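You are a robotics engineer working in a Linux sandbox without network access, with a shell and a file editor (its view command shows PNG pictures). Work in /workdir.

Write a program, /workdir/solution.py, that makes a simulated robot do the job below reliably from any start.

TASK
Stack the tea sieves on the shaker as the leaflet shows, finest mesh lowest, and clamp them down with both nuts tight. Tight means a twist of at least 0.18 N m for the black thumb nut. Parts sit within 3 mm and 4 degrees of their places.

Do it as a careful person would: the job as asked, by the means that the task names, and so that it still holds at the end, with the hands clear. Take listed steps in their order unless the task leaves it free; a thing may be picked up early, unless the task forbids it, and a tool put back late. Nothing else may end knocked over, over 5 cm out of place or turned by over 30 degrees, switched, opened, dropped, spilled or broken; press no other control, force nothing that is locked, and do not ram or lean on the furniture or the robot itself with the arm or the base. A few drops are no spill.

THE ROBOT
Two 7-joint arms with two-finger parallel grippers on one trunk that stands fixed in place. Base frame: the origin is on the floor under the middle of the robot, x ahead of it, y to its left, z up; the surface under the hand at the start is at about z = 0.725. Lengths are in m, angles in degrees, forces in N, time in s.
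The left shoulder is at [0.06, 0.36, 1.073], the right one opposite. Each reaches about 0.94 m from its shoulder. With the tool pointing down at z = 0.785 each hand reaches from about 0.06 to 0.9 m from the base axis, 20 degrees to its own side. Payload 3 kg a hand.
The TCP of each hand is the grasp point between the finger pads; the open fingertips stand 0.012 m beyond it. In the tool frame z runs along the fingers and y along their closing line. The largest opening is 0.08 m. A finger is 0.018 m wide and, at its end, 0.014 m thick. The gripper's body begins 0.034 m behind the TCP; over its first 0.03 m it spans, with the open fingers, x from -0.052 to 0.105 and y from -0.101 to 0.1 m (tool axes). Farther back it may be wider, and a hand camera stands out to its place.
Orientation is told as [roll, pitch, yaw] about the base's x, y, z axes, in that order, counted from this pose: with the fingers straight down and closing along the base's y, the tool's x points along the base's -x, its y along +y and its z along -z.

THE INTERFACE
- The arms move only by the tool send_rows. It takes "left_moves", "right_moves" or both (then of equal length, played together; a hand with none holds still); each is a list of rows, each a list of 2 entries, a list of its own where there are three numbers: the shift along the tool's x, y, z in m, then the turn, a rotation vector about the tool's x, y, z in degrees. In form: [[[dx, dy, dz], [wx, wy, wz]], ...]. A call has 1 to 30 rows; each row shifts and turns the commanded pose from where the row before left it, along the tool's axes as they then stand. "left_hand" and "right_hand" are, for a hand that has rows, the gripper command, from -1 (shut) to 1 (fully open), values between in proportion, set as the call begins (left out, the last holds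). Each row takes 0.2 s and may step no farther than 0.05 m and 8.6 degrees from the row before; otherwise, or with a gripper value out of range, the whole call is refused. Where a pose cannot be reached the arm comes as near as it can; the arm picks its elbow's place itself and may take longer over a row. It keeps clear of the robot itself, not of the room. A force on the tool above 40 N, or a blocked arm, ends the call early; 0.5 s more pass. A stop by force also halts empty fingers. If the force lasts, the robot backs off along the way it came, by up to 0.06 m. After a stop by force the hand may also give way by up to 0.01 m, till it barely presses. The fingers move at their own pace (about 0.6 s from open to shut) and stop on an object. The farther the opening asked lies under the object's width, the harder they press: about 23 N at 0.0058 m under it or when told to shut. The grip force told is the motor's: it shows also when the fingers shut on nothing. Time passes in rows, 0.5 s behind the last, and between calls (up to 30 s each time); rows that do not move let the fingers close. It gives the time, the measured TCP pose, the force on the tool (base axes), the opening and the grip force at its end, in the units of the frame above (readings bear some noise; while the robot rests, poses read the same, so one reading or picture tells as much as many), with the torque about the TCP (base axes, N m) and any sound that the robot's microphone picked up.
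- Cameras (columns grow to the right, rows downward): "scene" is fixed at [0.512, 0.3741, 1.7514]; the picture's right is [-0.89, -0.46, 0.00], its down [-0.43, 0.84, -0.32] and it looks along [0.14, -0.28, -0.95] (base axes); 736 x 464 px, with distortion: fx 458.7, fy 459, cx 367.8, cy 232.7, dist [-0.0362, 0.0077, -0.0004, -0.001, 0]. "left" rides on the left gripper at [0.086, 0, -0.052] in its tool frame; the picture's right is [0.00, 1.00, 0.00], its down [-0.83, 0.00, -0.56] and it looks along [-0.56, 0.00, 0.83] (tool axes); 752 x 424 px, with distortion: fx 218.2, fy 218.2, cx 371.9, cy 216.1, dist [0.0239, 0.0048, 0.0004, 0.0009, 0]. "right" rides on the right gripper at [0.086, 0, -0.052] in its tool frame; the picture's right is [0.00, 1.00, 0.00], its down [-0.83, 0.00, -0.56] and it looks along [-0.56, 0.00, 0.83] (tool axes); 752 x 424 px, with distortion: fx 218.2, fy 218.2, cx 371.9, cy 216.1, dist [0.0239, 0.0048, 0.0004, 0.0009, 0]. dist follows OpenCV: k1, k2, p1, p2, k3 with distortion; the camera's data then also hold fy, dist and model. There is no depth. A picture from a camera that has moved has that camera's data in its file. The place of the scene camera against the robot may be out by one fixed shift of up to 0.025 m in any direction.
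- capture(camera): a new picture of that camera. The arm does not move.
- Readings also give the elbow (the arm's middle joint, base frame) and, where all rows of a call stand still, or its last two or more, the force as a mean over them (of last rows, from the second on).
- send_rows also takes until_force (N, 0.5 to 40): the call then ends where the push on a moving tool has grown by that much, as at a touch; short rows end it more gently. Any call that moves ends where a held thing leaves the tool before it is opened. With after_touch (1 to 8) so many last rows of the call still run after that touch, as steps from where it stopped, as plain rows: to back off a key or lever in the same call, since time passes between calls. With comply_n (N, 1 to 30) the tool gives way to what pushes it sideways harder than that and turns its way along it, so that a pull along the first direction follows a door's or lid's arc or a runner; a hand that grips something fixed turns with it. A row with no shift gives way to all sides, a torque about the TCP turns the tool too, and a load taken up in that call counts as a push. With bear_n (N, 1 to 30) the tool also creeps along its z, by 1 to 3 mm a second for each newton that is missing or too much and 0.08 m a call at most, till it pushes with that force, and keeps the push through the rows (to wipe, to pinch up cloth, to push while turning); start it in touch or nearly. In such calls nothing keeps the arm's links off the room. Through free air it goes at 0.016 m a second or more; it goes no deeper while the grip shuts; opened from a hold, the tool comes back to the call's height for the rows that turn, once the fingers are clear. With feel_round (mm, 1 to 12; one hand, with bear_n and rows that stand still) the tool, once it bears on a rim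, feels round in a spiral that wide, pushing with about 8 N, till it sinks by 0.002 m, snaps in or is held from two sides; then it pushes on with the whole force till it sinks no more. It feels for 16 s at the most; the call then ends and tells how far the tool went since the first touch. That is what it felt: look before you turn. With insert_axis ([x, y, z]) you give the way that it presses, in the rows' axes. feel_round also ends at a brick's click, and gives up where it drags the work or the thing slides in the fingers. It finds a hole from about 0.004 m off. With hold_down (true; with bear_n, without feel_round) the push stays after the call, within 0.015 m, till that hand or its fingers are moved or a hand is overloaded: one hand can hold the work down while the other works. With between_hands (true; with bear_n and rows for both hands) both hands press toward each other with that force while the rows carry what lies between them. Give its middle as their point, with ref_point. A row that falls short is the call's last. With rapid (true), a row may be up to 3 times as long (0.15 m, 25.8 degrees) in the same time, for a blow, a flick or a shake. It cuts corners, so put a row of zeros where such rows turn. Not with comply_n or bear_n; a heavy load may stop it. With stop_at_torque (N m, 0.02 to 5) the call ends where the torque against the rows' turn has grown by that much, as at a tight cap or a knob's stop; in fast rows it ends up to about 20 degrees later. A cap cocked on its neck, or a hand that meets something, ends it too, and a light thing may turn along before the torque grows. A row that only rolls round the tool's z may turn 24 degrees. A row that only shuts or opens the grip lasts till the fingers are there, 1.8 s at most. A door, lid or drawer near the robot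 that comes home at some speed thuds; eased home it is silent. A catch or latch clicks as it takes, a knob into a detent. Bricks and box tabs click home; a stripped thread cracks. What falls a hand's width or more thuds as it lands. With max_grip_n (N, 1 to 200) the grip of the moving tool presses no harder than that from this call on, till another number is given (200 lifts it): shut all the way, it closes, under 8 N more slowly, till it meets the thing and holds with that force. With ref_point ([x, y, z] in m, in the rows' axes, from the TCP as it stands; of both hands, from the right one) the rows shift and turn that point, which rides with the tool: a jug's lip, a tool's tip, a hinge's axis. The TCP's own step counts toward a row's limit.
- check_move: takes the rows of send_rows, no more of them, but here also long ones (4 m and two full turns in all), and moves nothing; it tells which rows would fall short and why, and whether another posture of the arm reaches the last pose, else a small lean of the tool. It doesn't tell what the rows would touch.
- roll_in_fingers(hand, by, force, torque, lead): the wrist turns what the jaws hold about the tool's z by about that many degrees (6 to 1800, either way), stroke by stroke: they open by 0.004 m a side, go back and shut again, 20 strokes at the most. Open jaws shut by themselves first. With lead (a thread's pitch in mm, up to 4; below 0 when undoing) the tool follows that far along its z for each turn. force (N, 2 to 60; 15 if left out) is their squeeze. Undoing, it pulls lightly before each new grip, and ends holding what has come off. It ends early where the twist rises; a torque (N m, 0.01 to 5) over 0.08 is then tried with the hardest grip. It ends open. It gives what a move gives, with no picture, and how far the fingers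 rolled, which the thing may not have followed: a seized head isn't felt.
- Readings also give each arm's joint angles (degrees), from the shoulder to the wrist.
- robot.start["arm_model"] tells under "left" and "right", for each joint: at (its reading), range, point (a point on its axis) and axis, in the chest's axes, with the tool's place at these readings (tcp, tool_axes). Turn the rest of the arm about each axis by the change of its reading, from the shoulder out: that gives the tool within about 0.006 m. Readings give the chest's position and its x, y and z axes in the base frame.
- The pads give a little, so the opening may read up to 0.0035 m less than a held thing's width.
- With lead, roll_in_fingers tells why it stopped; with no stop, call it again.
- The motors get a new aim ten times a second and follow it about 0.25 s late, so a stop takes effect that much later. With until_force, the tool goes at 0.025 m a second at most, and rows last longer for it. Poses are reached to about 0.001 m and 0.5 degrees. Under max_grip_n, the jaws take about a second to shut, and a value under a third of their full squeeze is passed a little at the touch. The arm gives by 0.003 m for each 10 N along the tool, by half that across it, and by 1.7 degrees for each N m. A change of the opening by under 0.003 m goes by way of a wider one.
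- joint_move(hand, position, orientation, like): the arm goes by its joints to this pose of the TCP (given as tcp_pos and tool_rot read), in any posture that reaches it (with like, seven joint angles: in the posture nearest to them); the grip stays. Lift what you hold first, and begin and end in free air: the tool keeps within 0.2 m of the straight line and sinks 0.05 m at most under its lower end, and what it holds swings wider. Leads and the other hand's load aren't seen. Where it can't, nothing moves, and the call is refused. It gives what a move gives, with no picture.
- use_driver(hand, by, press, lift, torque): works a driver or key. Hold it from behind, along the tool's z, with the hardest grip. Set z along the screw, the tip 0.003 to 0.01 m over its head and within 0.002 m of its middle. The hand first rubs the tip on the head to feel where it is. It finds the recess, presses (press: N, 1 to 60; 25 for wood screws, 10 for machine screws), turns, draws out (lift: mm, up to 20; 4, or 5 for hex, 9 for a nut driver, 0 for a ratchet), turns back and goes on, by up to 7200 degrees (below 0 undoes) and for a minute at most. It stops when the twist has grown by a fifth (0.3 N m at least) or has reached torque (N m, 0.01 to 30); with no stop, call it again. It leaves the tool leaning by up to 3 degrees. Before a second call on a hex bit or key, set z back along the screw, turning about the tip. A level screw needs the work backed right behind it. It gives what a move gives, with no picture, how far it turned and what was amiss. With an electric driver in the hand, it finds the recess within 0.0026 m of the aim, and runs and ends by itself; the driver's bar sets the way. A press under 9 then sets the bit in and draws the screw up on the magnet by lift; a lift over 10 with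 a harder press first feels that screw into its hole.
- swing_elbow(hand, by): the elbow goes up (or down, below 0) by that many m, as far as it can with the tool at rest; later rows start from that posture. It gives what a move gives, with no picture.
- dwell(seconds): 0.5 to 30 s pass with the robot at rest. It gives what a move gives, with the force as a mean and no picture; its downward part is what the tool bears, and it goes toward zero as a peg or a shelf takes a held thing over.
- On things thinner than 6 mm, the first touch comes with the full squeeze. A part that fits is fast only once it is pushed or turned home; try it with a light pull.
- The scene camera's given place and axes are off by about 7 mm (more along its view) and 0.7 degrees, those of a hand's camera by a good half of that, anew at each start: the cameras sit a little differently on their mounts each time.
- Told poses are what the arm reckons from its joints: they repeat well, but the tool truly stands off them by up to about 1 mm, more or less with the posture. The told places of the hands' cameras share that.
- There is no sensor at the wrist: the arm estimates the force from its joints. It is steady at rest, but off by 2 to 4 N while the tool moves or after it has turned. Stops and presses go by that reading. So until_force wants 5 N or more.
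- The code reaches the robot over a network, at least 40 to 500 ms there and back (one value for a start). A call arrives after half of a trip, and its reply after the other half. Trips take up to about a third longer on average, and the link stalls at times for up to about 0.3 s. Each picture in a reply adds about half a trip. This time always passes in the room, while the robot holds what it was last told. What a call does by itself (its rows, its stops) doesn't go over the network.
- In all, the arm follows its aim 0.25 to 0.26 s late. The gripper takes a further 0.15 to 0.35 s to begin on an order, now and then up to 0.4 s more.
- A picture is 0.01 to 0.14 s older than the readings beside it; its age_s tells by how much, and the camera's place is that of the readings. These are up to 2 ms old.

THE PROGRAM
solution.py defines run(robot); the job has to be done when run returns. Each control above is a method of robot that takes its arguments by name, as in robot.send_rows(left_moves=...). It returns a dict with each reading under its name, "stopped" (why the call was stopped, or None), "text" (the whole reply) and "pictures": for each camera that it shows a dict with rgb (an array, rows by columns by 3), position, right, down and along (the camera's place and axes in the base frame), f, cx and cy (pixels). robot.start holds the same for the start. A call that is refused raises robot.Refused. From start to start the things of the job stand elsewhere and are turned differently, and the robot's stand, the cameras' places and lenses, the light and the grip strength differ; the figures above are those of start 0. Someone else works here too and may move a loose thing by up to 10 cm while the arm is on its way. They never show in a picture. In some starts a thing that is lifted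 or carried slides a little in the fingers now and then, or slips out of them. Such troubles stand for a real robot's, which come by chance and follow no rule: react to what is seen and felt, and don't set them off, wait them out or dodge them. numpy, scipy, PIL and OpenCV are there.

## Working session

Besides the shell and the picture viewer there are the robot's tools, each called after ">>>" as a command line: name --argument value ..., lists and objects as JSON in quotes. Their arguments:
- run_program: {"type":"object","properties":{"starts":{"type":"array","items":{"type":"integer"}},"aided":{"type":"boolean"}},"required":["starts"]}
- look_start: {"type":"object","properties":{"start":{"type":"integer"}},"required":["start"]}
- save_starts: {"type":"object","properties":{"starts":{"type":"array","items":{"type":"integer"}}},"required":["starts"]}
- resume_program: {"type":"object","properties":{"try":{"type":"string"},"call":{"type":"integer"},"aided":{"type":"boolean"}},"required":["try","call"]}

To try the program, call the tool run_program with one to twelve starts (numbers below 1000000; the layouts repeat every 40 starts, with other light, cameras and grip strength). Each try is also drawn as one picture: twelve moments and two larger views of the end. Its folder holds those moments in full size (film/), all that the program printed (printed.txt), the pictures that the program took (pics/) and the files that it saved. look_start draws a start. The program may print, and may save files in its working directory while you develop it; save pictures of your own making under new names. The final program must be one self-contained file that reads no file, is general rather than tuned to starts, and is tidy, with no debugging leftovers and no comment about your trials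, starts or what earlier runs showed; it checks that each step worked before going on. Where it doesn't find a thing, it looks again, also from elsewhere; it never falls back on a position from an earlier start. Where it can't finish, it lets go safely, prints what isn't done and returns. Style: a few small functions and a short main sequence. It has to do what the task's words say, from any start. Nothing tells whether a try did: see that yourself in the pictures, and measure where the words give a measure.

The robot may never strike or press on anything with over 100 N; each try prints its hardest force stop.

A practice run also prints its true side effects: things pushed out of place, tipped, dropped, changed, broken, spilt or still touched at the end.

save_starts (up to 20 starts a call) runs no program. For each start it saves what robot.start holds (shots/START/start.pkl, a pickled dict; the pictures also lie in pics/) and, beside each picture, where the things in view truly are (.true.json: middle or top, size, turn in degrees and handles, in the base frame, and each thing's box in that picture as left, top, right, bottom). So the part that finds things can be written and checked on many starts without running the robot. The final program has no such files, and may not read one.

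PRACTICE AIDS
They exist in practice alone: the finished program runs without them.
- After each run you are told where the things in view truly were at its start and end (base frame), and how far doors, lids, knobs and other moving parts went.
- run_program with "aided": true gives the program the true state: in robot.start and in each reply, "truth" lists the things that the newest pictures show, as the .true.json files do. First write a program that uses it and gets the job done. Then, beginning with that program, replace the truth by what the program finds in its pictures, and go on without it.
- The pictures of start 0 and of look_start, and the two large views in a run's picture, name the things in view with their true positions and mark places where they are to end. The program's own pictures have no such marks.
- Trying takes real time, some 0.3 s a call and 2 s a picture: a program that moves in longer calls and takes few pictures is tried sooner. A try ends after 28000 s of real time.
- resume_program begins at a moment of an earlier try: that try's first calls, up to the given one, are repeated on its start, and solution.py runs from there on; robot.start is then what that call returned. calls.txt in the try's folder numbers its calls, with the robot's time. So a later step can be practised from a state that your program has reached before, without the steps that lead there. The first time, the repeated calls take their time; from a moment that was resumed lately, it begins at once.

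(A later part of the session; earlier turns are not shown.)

```bash
cd /workdir; cat src/d_plan.py src/e_view.py
```

```text
# ---------------------------------------------------------------- planning

APPROACH = 0.035
HOVER = 0.025
SAFE_GAP = 0.012
EASES = [(rise, roll) for rise in (0, 0.003, 0.0065) for roll in (0, -10, 10)]


@dataclass
class Plan:
    """One carry or shove: the arm, the tool's pose at the part, the part's and the tool's pose at the goal, and the opening."""
    cost: float
    arm: Arm
    pick: np.ndarray
    goal: np.ndarray
    place: np.ndarray
    opening: float


@dataclass
class Cell:
    """What is known of the workplace; balked holds the tool poses that were tried and not reached."""
    robot: object
    arms: list
    parts: list = field(default_factory=kit)
    room: list = field(default_factory=list)
    shaker: np.ndarray = None
    leaflet: np.ndarray = None
    balked: list = field(default_factory=list)

    def things(self, without=None, stacked=False, shaker=None):
        """The shaker, the leaflet and the parts as solids; with stacked, as they will be once the sieves and the lid are on."""
        shaker = self.shaker if shaker is None else shaker
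        solids = shaker_solids(shaker) + [(self.leaflet, np.array([0.003, 0.21, 0.16]))] * (self.leaflet is not None)
        for part in self.parts:
            if part is not without and not part.lost:
                solids += solids_of(part.kind, shaker @ part.place if part.seated or stacked and part.kind in (SIEVE, LID) else part.pose)
        return solids

    def solids(self, without=None, stacked=False):
        """Everything to keep clear of; while a part is lost, that takes in a layer all over the table."""
        layer = [(pose(TABLE_Z * UP), np.array([2, 2, 0.07]))] * any(part.lost for part in self.parts)
        return self.room + layer + self.things(without, stacked)

    def other(self, arm):
        return self.arms[1 - self.arms.index(arm)]


def holds_of(kind, rise=0.0, roll=0.0):
    """Tool poses in the part's frame: a row for each hold and lean, a column for each turn of the part."""
    holds = []
    for point in kind.holds:
        for lean in sorted({*kind.leans, *(-a for a in kind.leans)}):
            raised = np.add(point, UP * (rise + 0.005 * abs(np.sin(np.radians(lean)))))
            holds.append(pose(raised, (roll, 0, 0)) @ spun(lean, (0, 1, 0)) @ DOWN @ pose((0, 0, -0.005)))
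    return spun(np.arange(0, 360, 10 if kind.is_round else 180)) @ np.array(holds)[:, None]


def backed_off(tools, by):
    """The tool drawn back, as nearly upward as the fingers allow."""
    closing = tools[..., :3, 1]
    return moved(tools, unit(UP - dot(UP, closing) * closing) * by)


def pose_costs(cell, arm, solids, tools, opening, approach):
    """How awkward each tool pose is, with the way down to it; infinite where it is out of reach or touches something."""
    way = np.stack([tools, backed_off(tools, approach)], -3)
    room = arm.posture(way).room.min(-1)
    costs = np.full(room.shape, np.inf)
    way, spare = way[room > 0], room[room > 0]
    gap = arm.clearance(solids, way).min(-1)
    tips = gaps(solids, way, finger_balls(opening)).min(-1)
    cost = (np.interp(gap, (-0.005, 0, 0.025), (3.8, 1.5, 0)) + np.interp(tips, (-0.0005, 0.0015, 0.005), (2, 0.5, 0))
            + np.interp(spare, (0, 0.01, 0.035), (1.2, 0.6, 0)) + (180 - tilt_of(way[:, 0])) / 40)
    for balked in cell.balked:
        cost += 3 * (np.abs(way[:, 0] - balked) * (1, 1, 1, 10) < 0.3).all((1, 2))
    costs[room > 0] = np.where((gap > -0.005) & (tips > -0.0005), cost, np.inf)
    return costs


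def plans_for(cell, solids, kind, start, goal, rise=0.0, roll=0.0):
    """Ways to carry a part from start to goal in one hand, the least awkward first."""
    at_start, at_goal, plans = start @ holds_of(kind, rise, roll), goal @ holds_of(kind, rise), []
    for arm in cell.arms:
        picks = pose_costs(cell, arm, solids, at_start, kind.opening, APPROACH)
        for row in np.flatnonzero(np.isfinite(picks).any(1)):
            places = pose_costs(cell, arm, solids, at_goal[row], kind.opening, kind.lead_in + HOVER)
            first, last = arm.posture(at_start[row]).roll[:, None], arm.posture(at_goal[row]).roll
            total = picks[row][:, None] + places + np.abs(first - last) / 1500 + (np.abs(first + 45) + np.abs(last + 45)) / 2000
            i, j = np.unravel_index(total.argmin(), total.shape)
            off_centre = abs((inverse(start) @ at_start[row, 0])[0, 3]) * (not kind.is_round)
            cost = total[i, j] + 20 * off_centre + 100 * rise + abs(roll) / 20 - 0.2 * arm.sign * (start[1, 3] + goal[1, 3])
            if np.isfinite(cost):
                plans.append(Plan(cost, arm, at_start[row, i], goal, at_goal[row, j], kind.opening))
    return sorted(plans, key=lambda plan: plan.cost)


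def first_routed(cell, part, plans):
    """The first plan for which there is also a way to the part and on to the goal."""
    for plan in plans[:12]:
        arm, lifted = plan.arm, backed_off(plan.pick, APPROACH)
        hover = moved(plan.place, UP * (part.kind.lead_in + HOVER))
        load = np.vstack([finger_balls(part.kind.width[1]), load_balls(part.kind, inverse(plan.place) @ plan.goal)])
        if (route(cell, arm, cell.solids(part), parked(arm), lifted, finger_balls(part.kind.opening))
                and route(cell, arm, cell.solids(part), lifted, hover, load)):
            return plan
    return None


def plans_to_seat(cell, part, start):
    return plans_for(cell, cell.solids(part, stacked=part.kind in (BAR, NUT)), part.kind, start, cell.shaker @ part.seat)


def lies_free(cell, part, spots, margin):
    """At which of these poses the part lies wholly on the board, this far from all else."""
    balls = balls_of(part.kind)
    extent = np.abs(apply(spots, balls[:, :3])[..., :2] - cell.shaker[:2, 3] - BOARD_CENTRE) + balls[:, 3:]
    return (extent < BOARD_HALF - margin / 2).all((1, 2)) & (gaps(cell.room[2:] + cell.things(part), spots, balls) > margin)


def free_spots(cell, part):
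    """Flat places on the board with room round them, the handiest first."""
    grid = np.mgrid[-0.124:0.13:0.02, -0.32:0.33:0.04].reshape(2, -1).T + cell.shaker[:2, 3] + BOARD_CENTRE
    turns = spun([90] if part.kind.is_round else [90, 45, 0, 135])
    spots = (pose(np.c_[grid, np.full(len(grid), BOARD_Z)])[:, None] @ turns).reshape(-1, 4, 4)
    spots = spots[lies_free(cell, part, spots, 0.015)]
    from_front = np.linalg.norm(spots[:, :2, 3] - cell.shaker[:2, 3] - (-0.17, 0), axis=1)
    return spots[np.argsort(from_front + 0.5 * np.linalg.norm(spots[:, :2, 3] - part.pose[:2, 3], axis=1))]


def relay_plan(cell, part):
    """A way to lay the part on a free spot from which it can go to its seat, or None."""
    solids, spots = cell.solids(part), []
    for spot in free_spots(cell, part)[:80]:
        spots += [(onward.cost + 0.03 * len(spots), spot) for onward in plans_to_seat(cell, part, spot)[:1]]
        if len(spots) == 10:
            break
    spots = [spot for _, spot in sorted(spots, key=lambda entry: entry[0])]
    eases = [(plan.cost, ease) for ease in EASES for plan in plans_for(cell, solids, part.kind, part.pose, part.pose, *ease)[:1]]
    for _, ease in sorted(eases) + [(0, ease) for ease in EASES]:
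        for spot in spots[:4]:
            plan = first_routed(cell, part, plans_for(cell, solids, part.kind, part.pose, spot, *ease))
            if plan:
                return plan
    return None


def shoving_holds(kind, heading):
    """Tool poses and their opening for shoving a part along the heading's x: shut behind it, or gripping the bar's front end."""
    leaning = (spun([90, -90])[:, None] @ spun([0, 15, -15, 30, -30], (0, 1, 0)) @ DOWN).reshape(-1, 4, 4)
    yield heading @ pose((-kind.solids[0][1][0] - 0.024, 0, 0.016)) @ leaning, 0
    if kind is BAR:
        yield heading @ pose((0.055, 0, 0)) @ holds_of(BAR).reshape(-1, 4, 4), BAR.opening


def shove_plan(cell, part):
    """A straight shove along the board to where the part is easier to lift, or None; the bar goes only lengthwise."""
    kind, solids, plans = part.kind, cell.solids(part), []
    flat = pose((*part.pose[:2, 3], BOARD_Z), np.degrees(np.arctan2(part.pose[1, 0], part.pose[0, 0])) * UP)
    for heading, length in product(flat @ spun(np.arange(0, 360, 45 if kind.is_round else 180)), (0.04, 0.08, 0.12, 0.16)):
        steps = np.outer(np.linspace(0, length, 9), heading[:3, 0])
        goal = moved(flat, steps[-1])
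        if lies_free(cell, part, moved(flat, steps[1:]), -0.002).all():
            for lift, arm, (tools, opening) in product(plans_for(cell, solids, kind, goal, goal)[:1], cell.arms, shoving_holds(kind, heading)):
                paths = moved(tools, steps[:, None] * (1 if opening else 1 + 0.01 / length))
                costs = pose_costs(cell, arm, solids, paths, opening, APPROACH).max(0)
                path = paths[:, costs.argmin()]
                plans.append(Plan(costs.min() + lift.cost + 5 * length, arm, path[0], goal, path[-1], opening))
    return min((plan for plan in plans if np.isfinite(plan.cost)), key=lambda plan: plan.cost, default=None)


def parked(arm):
    return pose((0.34, 0.45 * arm.sign, 1.22), (0, 0, -45 * arm.sign)) @ DOWN


def load_balls(kind, in_hand):
    balls = balls_of(kind)
    return np.c_[apply(in_hand, balls[:, :3]), balls[:, 3]]


def route(cell, arm, solids, start, goal, balls, roll=None):
    """Stops for a way from start to goal that keeps the arm and the balls in its hand clear, as low as may be; or None."""
    def gap(poses):
        return np.minimum(arm.clearance(solids, poses), gaps(solids, poses, balls))

    def is_free(a, b, margin):
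        key = a.tobytes(), b.tobytes()
        if key not in known:
            way = arm.line(a, b, 0.012, 4, roll if a is start else None)
            known[key] = arm.posture(way).room.min() > least_room and gap(way).min() > margin
        return known[key]

    ends, known = np.array([start, goal]), {}
    margins, least_room = np.minimum(gap(ends), SAFE_GAP) - 0.005, min(arm.posture(ends).room.min(), 0) - 0.004
    front, beside, corner = cell.shaker[:2, 3] + [(-0.17, 0), (-0.17, 0.15 * arm.sign), (-0.12, 0.18 * np.sign((start - cell.shaker)[1, 3]))]
    detours = [(0, []), (0.1, [front]), (0.1, [beside]), (0.13, [corner, front]), (0.4, [arm.shoulder[:2] + (0.42, 0)])]
    exits = [[(by, moved(end, by * way)) for way in (UP, -end[:3, 2])[:1 + (end[2, 2] > -0.98)]
              for by in np.arange(0.04, 1.16 - end[2, 3], 0.04)] for end in (start, goal)]
    options = [(up + down + extra, first, vias, last)
               for up, first in [(0, start)] + exits[0] for down, last in [(0, goal)] + exits[1] for extra, vias in detours]
    for _, first, vias, last in sorted(options, key=lambda option: option[0]):
        middle = [first] + [moved(like, np.r_[via - like[:2, 3], 0]) for via, like in zip(vias, (first, last)[-len(vias):])] + [last]
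        if ((first is start or is_free(start, first, margins[0])) and (last is goal or is_free(last, goal, margins[1]))
                and all(is_free(a, b, SAFE_GAP) for a, b in zip(middle, middle[1:]))):
            return middle[first is start:] + [goal] * (last is not goal)
    return None


def viewpoint(cell, arm, target, reach, yaw):
    """A free tool pose from which the camera sees the target from this far, turned about as asked; or None."""
    yaws = np.arange(-180, 180, 15)
    tools = spun(yaws)[:, None] @ spun(np.arange(-40, 41, 10), (0, 1, 0)) @ DOWN
    sight = tools[..., :3, :3] @ (-0.47, 0, 0.883)
    tools[..., :3, 3] = target - sight * reach - tools[..., :3, :3] @ MOUNT[:3, 3]
    solids = cell.solids()
    costs = pose_costs(cell, arm, solids, tools, arm.opening, 0.01) + np.abs((yaws[:, None] - yaw + 180) % 360 - 180) / 60
    costs += 3 * (distance(solids, target - sight[..., None, :] * np.arange(0.05, reach, 0.01)[:, None]).min(-1) < 0.01)
    costs[np.minimum(arm.clearance(solids, tools), gaps(solids, tools, finger_balls(arm.opening))) < 0.02] = np.inf
    return tools.reshape(-1, 4, 4)[costs.argmin()] if np.isfinite(costs.min()) else None


def stroke_plan(cell, nut):
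    """The best stroke for turning a nut down its rod: the arm, the tool's first pose in the nut's frame, and the sweep."""
    holds, best = holds_of(NUT)[:, ::-1], (-np.inf, None, None, 0)
    for arm in cell.arms:
        tools = moved(cell.shaker @ nut.seat @ holds, -0.007 * UP)
        costs, rolls = pose_costs(cell, arm, cell.solids(nut), tools, NUT.opening, APPROACH), arm.posture(tools).roll
        for row, first in zip(*np.nonzero(costs < 2.2)):
            cost, roll = np.roll(costs[row], -first), np.roll(rolls[row], -first)
            count = np.argmin(np.r_[(cost < 2.2) & (np.abs(np.diff(roll, prepend=roll[0])) < 40), False])
            if count > 8 and np.log(count) - cost[:count].mean() > best[0]:
                best = (np.log(count) - cost[:count].mean(), arm, holds[row, first], 10 * (count - 1))
    if best[1] is None:
        raise Trouble("no hand has room to turn it")
    return best[1:]


# ---------------------------------------------------------------- pictures, and fitting shapes to their edges

def sample(image, pixels):
    return cv2.remap(image, pixels.astype(np.float32), None, cv2.INTER_LINEAR)


def slopes_of(image, blur):
    """The change of each colour along the columns and along the rows."""
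    image = cv2.GaussianBlur(image, (0, 0), blur)
    return [cv2.Sobel(image, cv2.CV_32F, dx, 1 - dx, ksize=1, scale=0.5) for dx in (1, 0)]


def hidden(solids, eye, points):
    """Which points a solid hides from the eye."""
    out = np.zeros(len(points), bool)
    for at, half in solids:
        local, size = inverse(at), half - 0.0007
        start = apply(local, eye[None])[0]
        way = apply(local, points) - start + 1e-9
        if len(half) == 3:
            middle, spread = -start / way, size / np.abs(way)
        else:
            square = (way[:, :2] ** 2).sum(1)
            nearest = -way[:, :2] @ start[:2] / square
            chord = np.sqrt(np.maximum(nearest ** 2 - (start[:2] @ start[:2] - size[0] ** 2) / square, 0))
            middle, spread = np.c_[nearest, -start[2] / way[:, 2]], np.c_[chord, size[1] / np.abs(way[:, 2])]
        out |= np.maximum((middle - spread).max(1), 0) < np.minimum((middle + spread).min(1), 1)
    return out


def outline(shape, eye, spacing):
    """Points on a shape's edges as seen from the eye, and the edges' directions there."""
    points, ways, lines = [], [], list(shape.lines)
    for *centre, radius, side in shape.circles:
        turns = spun(np.linspace(0, 360, int(2 * np.pi * radius / spacing) + 10, endpoint=False))
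        rim = centre + radius * turns[:, :3, 0]
        keep = side * dot(turns[:, :3, 0], eye - rim)[:, 0] >= 0
        points.append(rim[keep])
        ways.append(turns[keep, :3, 1])
    for x, y, foot, top, radius in shape.walls:
        off = eye[:2] - (x, y)
        for sign in (1, -1) * bool(np.hypot(*off) > radius):
            angle = np.arctan2(off[1], off[0]) + sign * np.arccos(radius / np.hypot(*off))
            lines.append([(x + radius * np.cos(angle), y + radius * np.sin(angle), z) for z in (foot, top)])
    for a, b in np.array(lines):
        count = int(np.linalg.norm(b - a) / spacing) + 1
        points.append(a + np.outer((np.arange(count) + 0.5) / count, b - a))
        ways.append(np.tile(unit(b - a), (count, 1)))
    return np.vstack(points), np.vstack(ways)


class View:
    """A picture from a hand's camera, taken at rest."""

    def __init__(self, arm):
        arm.rest()
        self.arm, self.tool, self.opening = arm, arm.pose, arm.opening
        self.picture = arm.robot.capture(camera=arm.side)["pictures"][arm.side]
        self.told = np.eye(4)
        self.told[:3] = np.transpose([self.picture[key] for key in ("right", "down", "along", "position")])
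        self.image = np.sqrt(np.float32(self.picture["rgb"] / np.percentile(self.picture["rgb"], 90) + 0.05))
        self.slopes = slopes_of(self.image, 0.7)

    @property
    def camera(self):
        return self.told @ self.arm.camera_fix

    def pixels(self, points, camera):
        """Where the points show in the picture; the camera's pose is given in the points' frame."""
        seen, lens = apply(inverse(camera), points), self.picture
        x, y = np.moveaxis(np.clip(seen[..., :2] / np.maximum(seen[..., 2:], 1e-4), -3, 3), -1, 0)
        k1, k2, p1, p2, k3 = lens.get("dist", np.zeros(5))
        r2 = x * x + y * y
        gain = 1 + r2 * (k1 + r2 * (k2 + r2 * k3))
        return np.stack([lens["f"] * (x * gain + 2 * p1 * x * y + p2 * (r2 + 2 * x * x)) + lens["cx"] - 0.5,
                         lens.get("fy", lens["f"]) * (y * gain + 2 * p2 * x * y + p1 * (r2 + 2 * y * y)) + lens["cy"] - 0.5], -1)

    def shows(self, points, solids=()):
        """Which points lie in the picture, clear of the hand and the solids."""
        pixels = self.pixels(points, self.camera)
        hand = [(self.tool @ pose((0, 0, -0.06)), np.array([0.022, 0.11, 0.027]))]
        for sign in (1, -1):
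            finger = self.tool @ pose((0, sign * self.opening / 2, 0))
            hand += [(finger @ pose((0, sign * 0.0075, 0)), np.array([0.011, 0.0085, 0.014])),
                     (finger @ pose((0, sign * 0.018, -0.02), (sign * 25, 0, 0)), np.array([0.013, 0.011, 0.024]))]
        inside = ((pixels > 3) & (pixels < np.array(self.image.shape[1::-1]) - 4)).all(1)
        return inside & ~hidden([*hand, *solids], self.camera[:3, 3], points)

    def edges_across(self, pixels, normals, offsets):
        """The strength, up to 1, of the edges that cross each normal at these offsets."""
        spots = pixels[:, None] + offsets[:, None] * normals[:, None]
        along = normals[:, None, ::-1] * (1, -1)
        gx, gy = (sum(sample(slope, spots + k * along) for k in (-1.5, 0, 1.5)) / 3 for slope in self.slopes)
        nx, ny = normals.T[:, :, None, None]
        across, aslant = np.linalg.norm(gx * nx + gy * ny, axis=2), np.linalg.norm(gx * ny - gy * nx, axis=2)
        peaks = (across == maximum_filter(across, (1, 7))) * np.maximum(across - 1.5 * aslant - 0.004, 0)
        return peaks / (peaks + 0.015)


def measure(views, shapes, solids, placing, params, spread):
    """For the visible edge points: how far each moves across its edge for each parameter's spread, and the edges round it."""
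    rates, profiles = [], []
    for view in views:
        cameras = np.array([placing(view, p) for p in np.vstack([params, params + 0.01 * np.diag(spread)])])
        at = view.camera @ inverse(cameras[0])
        points, ways = [], []
        for offset, shape in shapes:
            eye = apply(inverse(offset), cameras[:1, :3, 3])[0]
            rim, way = outline(shape, eye, np.linalg.norm(eye) / 50)
            points.append(apply(offset, rim))
            ways.append(way @ offset[:3, :3].T)
        points, ways = np.vstack(points), np.vstack(ways)
        keep = view.shows(apply(at, points), solids(at))
        if keep.any():
            pixels = view.pixels(points[keep], cameras)
            normals = unit(view.pixels(points[keep] + 1e-4 * ways[keep], cameras[0]) - pixels[0])[:, ::-1] * (1, -1)
            rates.append(100 * ((pixels[1:] - pixels[0]) * normals).sum(-1).T)
            profiles.append(view.edges_across(pixels[0], normals, OFFSETS))
    return (np.vstack(rates), np.vstack(profiles)) if rates else (np.zeros((0, len(spread))), np.zeros((0, len(OFFSETS))))


OFFSETS = np.arange(-40, 40.1, 1 / 3)


def widest_fit(rates, profiles, start, blur):
    """The step, in spreads, that brings the most edge points onto edges; found by evolution."""
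    support = cv2.dilate(profiles, np.ones((1, 3)))
    support = np.minimum(cv2.GaussianBlur(support, (0, 1), 3 * blur) * 2.5 * blur, 1)
    rows = np.arange(len(rates))[:, None]

    def merit(steps):
        columns = np.clip(np.rint(3 * rates @ steps.T).astype(int) + len(OFFSETS) // 2, 0, len(OFFSETS) - 1)
        return support[rows, columns].mean(0) - 0.008 * ((steps + start) ** 2).sum(1)

    random = np.random.default_rng(0)
    steps = random.normal(size=(200, len(start))) * np.linspace(0, 1.3, 200)[:, None]
    merits = merit(steps)
    for _ in range(45):
        lead, a, b = steps[random.choice(np.argsort(merits)[-50:], 200)], random.permutation(steps), random.permutation(steps)
        trials = lead + random.uniform(0.1, 0.8, (200, 1)) * (a - b)
        gains = np.maximum(merit(trials) - merits, 0)
        steps, merits = np.where(gains[:, None] > 0, trials, steps), merits + gains
    return steps[merits.argmax()]


def nearest_fit(rates, profiles, start):
    """The step, in spreads, that lays the edge points on the edges next to them, and the share that find one."""
    step, near = np.zeros(len(start)), np.abs(OFFSETS) < 8
    for blur in np.geomspace(1.6, 0.6, 10):
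        weights = profiles[:, near] * np.exp(-0.5 * ((OFFSETS[near] - (rates @ step)[:, None]) / blur) ** 2)
        found = weights.sum(1)
        pull = (rates.T * np.minimum(found, 1)) * min(1, 60 / len(rates)) / 0.5 ** 2
        step = np.linalg.solve(pull @ rates + np.eye(len(step)), pull @ (weights @ OFFSETS[near] / (found + 1e-9)) - start)
    close = np.exp(-0.5 * (OFFSETS[near] - (rates @ step)[:, None]) ** 2)
    return step, (profiles[:, near] * close).max(1).sum() / (len(rates) + 5)


def fit(views, shapes, solids, placing, spread, fewest=12):
    """Parameters, each about as large as its spread, that lay the shapes on the pictures' edges; and how well they do.

    placing(view, parameters) is the camera's pose in the shapes' frame; solids(pose of that frame) may hide edges.
    """
    spread, scaled, support = np.array(spread, float), np.zeros(len(spread)), 0
    for blur in (2.0, 1.2, None, None):
        rates, profiles = measure(views, shapes, solids, placing, scaled * spread, spread)
        if len(rates) < fewest:
            return scaled * spread, 0
        step, support = (widest_fit(rates, profiles, scaled, blur), 0) if blur else nearest_fit(rates, profiles, scaled)
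        scaled += step
    return scaled * spread, support
```

```bash
cd /workdir; cat src/f_see.py
```

```text
# ---------------------------------------------------------------- finding things

GRID = 0.002
BORNE_OUT = 0.3
BY_SUPPORT = itemgetter(0)


def nudged(at, params, pivot=0.0):
    """The pose shifted along its own axes, and turned about a point this far up its z."""
    return at @ pose(pivot * UP + params[:3], params[3:6]) @ pose(-pivot * UP)


def slid(at, params):
    """The pose shifted and turned in the level."""
    return pose(at[:3, 3] + (params[0], params[1], 0), params[2] * UP) @ pose(-at[:3, 3]) @ at


def plan_of(view, points):
    """The picture laid out on a level grid of points: its edges' doubled directions, and where it tells anything."""
    flat = points.reshape(-1, 3)
    gx, gy = slopes_of(sample(view.image, view.pixels(points, view.camera)), 0.8)
    seen = view.shows(flat) & (unit(view.camera[:3, 3] - flat)[:, 2] > 0.5)
    seen = cv2.erode(seen.reshape(points.shape[:2]).astype(np.float32), np.ones((3, 3)))
    xx, yy, xy = (gx * gx).sum(2), (gy * gy).sum(2), (gx * gy).sum(2)
    return np.dstack([xx - yy, 2 * xy, xx + yy + 0.03 ** 2]) * (seen / (xx + yy + 0.03 ** 2))[..., None]


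def candidates(views, shape, foot, level, corner, size, turns, count):
    """The likeliest places of a shape that stands at this height, by those of its edges that lie at this level."""
    x, y = np.meshgrid(*(np.arange(low, low + extent, GRID) for low, extent in zip(corner, size)))
    plan = sum(plan_of(view, np.dstack([x, y, np.full(x.shape, foot + level)])) for view in views)
    plan = cv2.GaussianBlur(plan[..., :2] / (plan[..., 2:] + 0.3), (0, 0), 1.0)
    points, ways = outline(shape, 5 * UP, GRID)
    keep, scores = (np.abs(points[:, 2] - level) < 0.006) & (ways[:, 2] == 0), []
    for turn in spun(turns):
        columns, rows = np.rint(apply(turn, points[keep])[:, :2] / GRID).astype(int).T + 65
        dx, dy = apply(turn, ways[keep])[:, :2].T
        kernel = np.zeros((131, 131, 2), np.float32)
        np.add.at(kernel, (rows, columns), np.c_[dy * dy - dx * dx, -2 * dx * dy])
        scores.append(sum(cv2.filter2D(plan[..., i].copy(), -1, kernel[..., i], borderType=cv2.BORDER_CONSTANT) for i in (0, 1)))
    best, which = np.max(scores, 0), np.argmax(scores, 0)
    peaks = np.argwhere(best == maximum_filter(best, 15))
    peaks = peaks[np.argsort(-best[tuple(peaks.T)])[:count]]
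    return [pose((x[i, j], y[i, j], foot), UP * turns[which[i, j]]) for i, j in peaks]


def find_shaker(views):
    """The bare shaker's pose, from the picture that shows it best, or None."""
    def fitted(view, guess):
        params, support = fit([view], [(np.eye(4), SHAKER_SHAPE)], shaker_solids,
                              lambda view, p: inverse(slid(guess, p)) @ view.camera, (0.008, 0.008, 4))
        return support, slid(guess, params)

    fits = [fitted(view, guess) for view in views
            for guess in candidates([view], SHAKER_SHAPE, BASE_Z, 0.002, (0.2, -0.6), (0.9, 1.3), np.arange(-40, 41, 8), 2)]
    support, at = max(fits, key=BY_SUPPORT)
    return at if support > BORNE_OUT else None


def calibrate(cell, arm, views):
    """Finds how the arm's camera sits on its mount, and the shaker's place, from pictures of the bare shaker."""
    for _ in range(2):
        params, support = fit(views, [(np.eye(4), SHAKER_SHAPE)], shaker_solids,
                              lambda view, p: inverse(slid(cell.shaker, p[6:])) @ view.camera @ pose(p[:3], p[3:6]),
                              (0.005, 0.005, 0.009, 0.5, 0.5, 0.5, 0.008, 0.008, 1.5))
        arm.camera_fix, cell.shaker = arm.camera_fix @ pose(params[:3], params[3:6]), slid(cell.shaker, params[6:])
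    return support


def track_shaker(cell, part, view):
    """Sets the shaker's place right by a picture from over the part's seat; returns whether that showed enough."""
    if np.linalg.norm((part.pose - cell.shaker @ part.seat)[:2, 3]) > 0.03:
        return False
    under = [other for other in cell.parts if other.seated] if part.kind in (SIEVE, LID) else []
    shapes = [(np.eye(4), SHAKER_SHAPE)] + [(other.place, other.kind.shape) for other in under]
    for shift, turn, enough in ((0.0012, 0.25, 0.45), (0.006, 1.5, 0.55)):
        params, support = fit([view], shapes, lambda at: cell.things(shaker=at),
                              lambda view, p: inverse(nudged(cell.shaker, p, part.seat[2, 3])) @ view.camera,
                              (shift, shift, 0.001, 0.2, 0.2, turn), fewest=70)
        if support > enough:
            cell.shaker = nudged(cell.shaker, params * (1, 1, 0, 0, 0, 1))
            return True
    return False


def find_leaflet(cell, views):
    """The leaflet leans on its stand behind the shaker; where it can't be made out, it is taken to be as near as can be."""
    def stand(offset):
        return pose((*(cell.shaker[:2, 3] + offset), 0.857)) @ spun(35, (0, 1, 0))

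    def fitted(guess):
        params, support = fit(views, [(np.eye(4), LEAFLET_SHAPE)], lambda at: shaker_solids(cell.shaker),
                              lambda view, p: inverse(slid(guess, p)) @ view.camera, (0.025, 0.04, 9))
        return support, slid(guess, params)

    support, at = max((fitted(stand((0.265, aside))) for aside in (-0.06, 0.02, 0.1)), key=BY_SUPPORT)
    return at if support > 0.25 else stand((0.22, 0.02))


def fit_part(cell, part, guess, views, shift, turn):
    """How well the pictures bear out the part within about this shift and turn of the guess, and its pose."""
    kind, others = part.kind, cell.things(part)
    pivot, spread = kind.solids[0][0], (shift, shift, 0.7 * shift, turn if kind.is_round else turn / 4, turn, 0.1 if kind.is_round else 3)
    params, support = fit(views, [(np.eye(4), kind.shape)], lambda at: others + solids_of(kind, at),
                          lambda view, p: inverse(nudged(guess, p, pivot)) @ view.camera, spread)
    return support, nudged(guess, params, pivot)


def best_fit(cell, part, guess, views, shift, tilts):
    """As fit_part, but a poor fit is tried again from these tilts."""
    best = fit_part(cell, part, guess, views, shift, 5)
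    for tilt in tilts:
        if best[0] < 0.62:
            tilted = nudged(guess, (0, 0, 0, *tilt, 0), part.kind.solids[0][0])
            support, at = fit_part(cell, part, tilted, views, shift, min(0.6 * np.abs(tilt).max(), 17))
            best = max(best, (support - 0.03, at), key=BY_SUPPORT)
    return best


def spot(cell, part, guess, views):
    """The part's pose from near pictures, or None if it does not lie about as guessed."""
    support, at = best_fit(cell, part, guess, views, 0.004, part.kind.tilts)
    return at if support > 0.36 else None


def best_views(cell, views, point):
    """The pictures that show the point from nearest and steepest."""
    seeing = [view for view in views if view.shows(point[None], cell.things())[0]]
    return sorted(seeing, key=lambda view: np.sum((view.camera[:3, 3] - point) ** 2) / (view.camera[2, 3] - point[2]))[:4]


def colour_of(kind, at, views):
    """The name of the colour that a part of this kind shows at this pose."""
    points = apply(at, spun(np.arange(0, 360, 6))[:, :3, :3] @ kind.patch)
    colours = np.vstack([sample(view.image ** 2 - 0.05, view.pixels(points, view.camera)[None])[0, view.shows(points)] for view in views])
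    hue, saturation, value = cv2.cvtColor(np.median(colours, 0)[None, None], cv2.COLOR_RGB2HSV)[0, 0] if len(colours) else (0, 0, 1)
    if kind in (LID, NUT) and value < 0.48:
        return "black"
    return min(HUES, key=lambda name: abs((HUES[name] - hue + 180) % 360 - 180)) if saturation > 0.3 else "steel"


def could_lie(cell, kind, at):
    """Whether a part of this kind would rest on something at this pose, and not stick in anything."""
    core, balls = at[:3, 3] + max(kind.solids)[0] * at[:3, 2], balls_of(kind)
    return (distance(cell.things(), core) > -0.002 and gaps(shaker_solids(cell.shaker)[:2], at, balls) > -0.008
            and gaps(cell.room + cell.things(), at, balls) < 0.015)


def sightings(cell, part, views, heights=(0,), ledges=()):
    """The pose and colour of all that the pictures show in the part's shape: this high over the table, or on ledges of the shaker."""
    kind, middle, found = part.kind, cell.shaker[:2, 3], []
    level, turns = kind.shape.circles[0][2], [0] if kind.is_round else np.arange(0, 180, 5)
    guesses = [guess for height in heights
               for guess in candidates(views, kind.shape, BOARD_Z - 0.002 + height, level, middle - (0.34, 0.6), (0.66, 1.28), turns, 8)]
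    for ledge in ledges:
        guesses += candidates(views, kind.shape, ledge, level, middle - (0.14, 0.17), (0.28, 0.34), turns, 3)
    for guess in guesses:
        seeing = best_views(cell, views, guess[:3, 3] + level * UP)
        support, at = fit_part(cell, part, guess, seeing, 0.005, 15 if kind is NUT else 7)
        if support > BORNE_OUT and could_lie(cell, kind, at):
            found.append((support, at, colour_of(kind, at, seeing)))
    found.sort(key=BY_SUPPORT, reverse=True)
    return [(at, colour) for i, (_, at, colour) in enumerate(found)
            if all(np.linalg.norm((at - better)[:3, 3]) > 0.025 or colour != other for _, better, other in found[:i])]


def find_parts(cell, views):
    """Finds those of the parts that the pictures show."""
    for kind in (LID, SIEVE, BAR, NUT):
        wanted = [part for part in cell.parts if part.kind is kind]
        for at, colour in sightings(cell, wanted[0], views):
            part = next((part for part in wanted if part.lost and part.colour == colour), None)
            if part and could_lie(cell, kind, at):
                part.pose, part.lost = at, False
```

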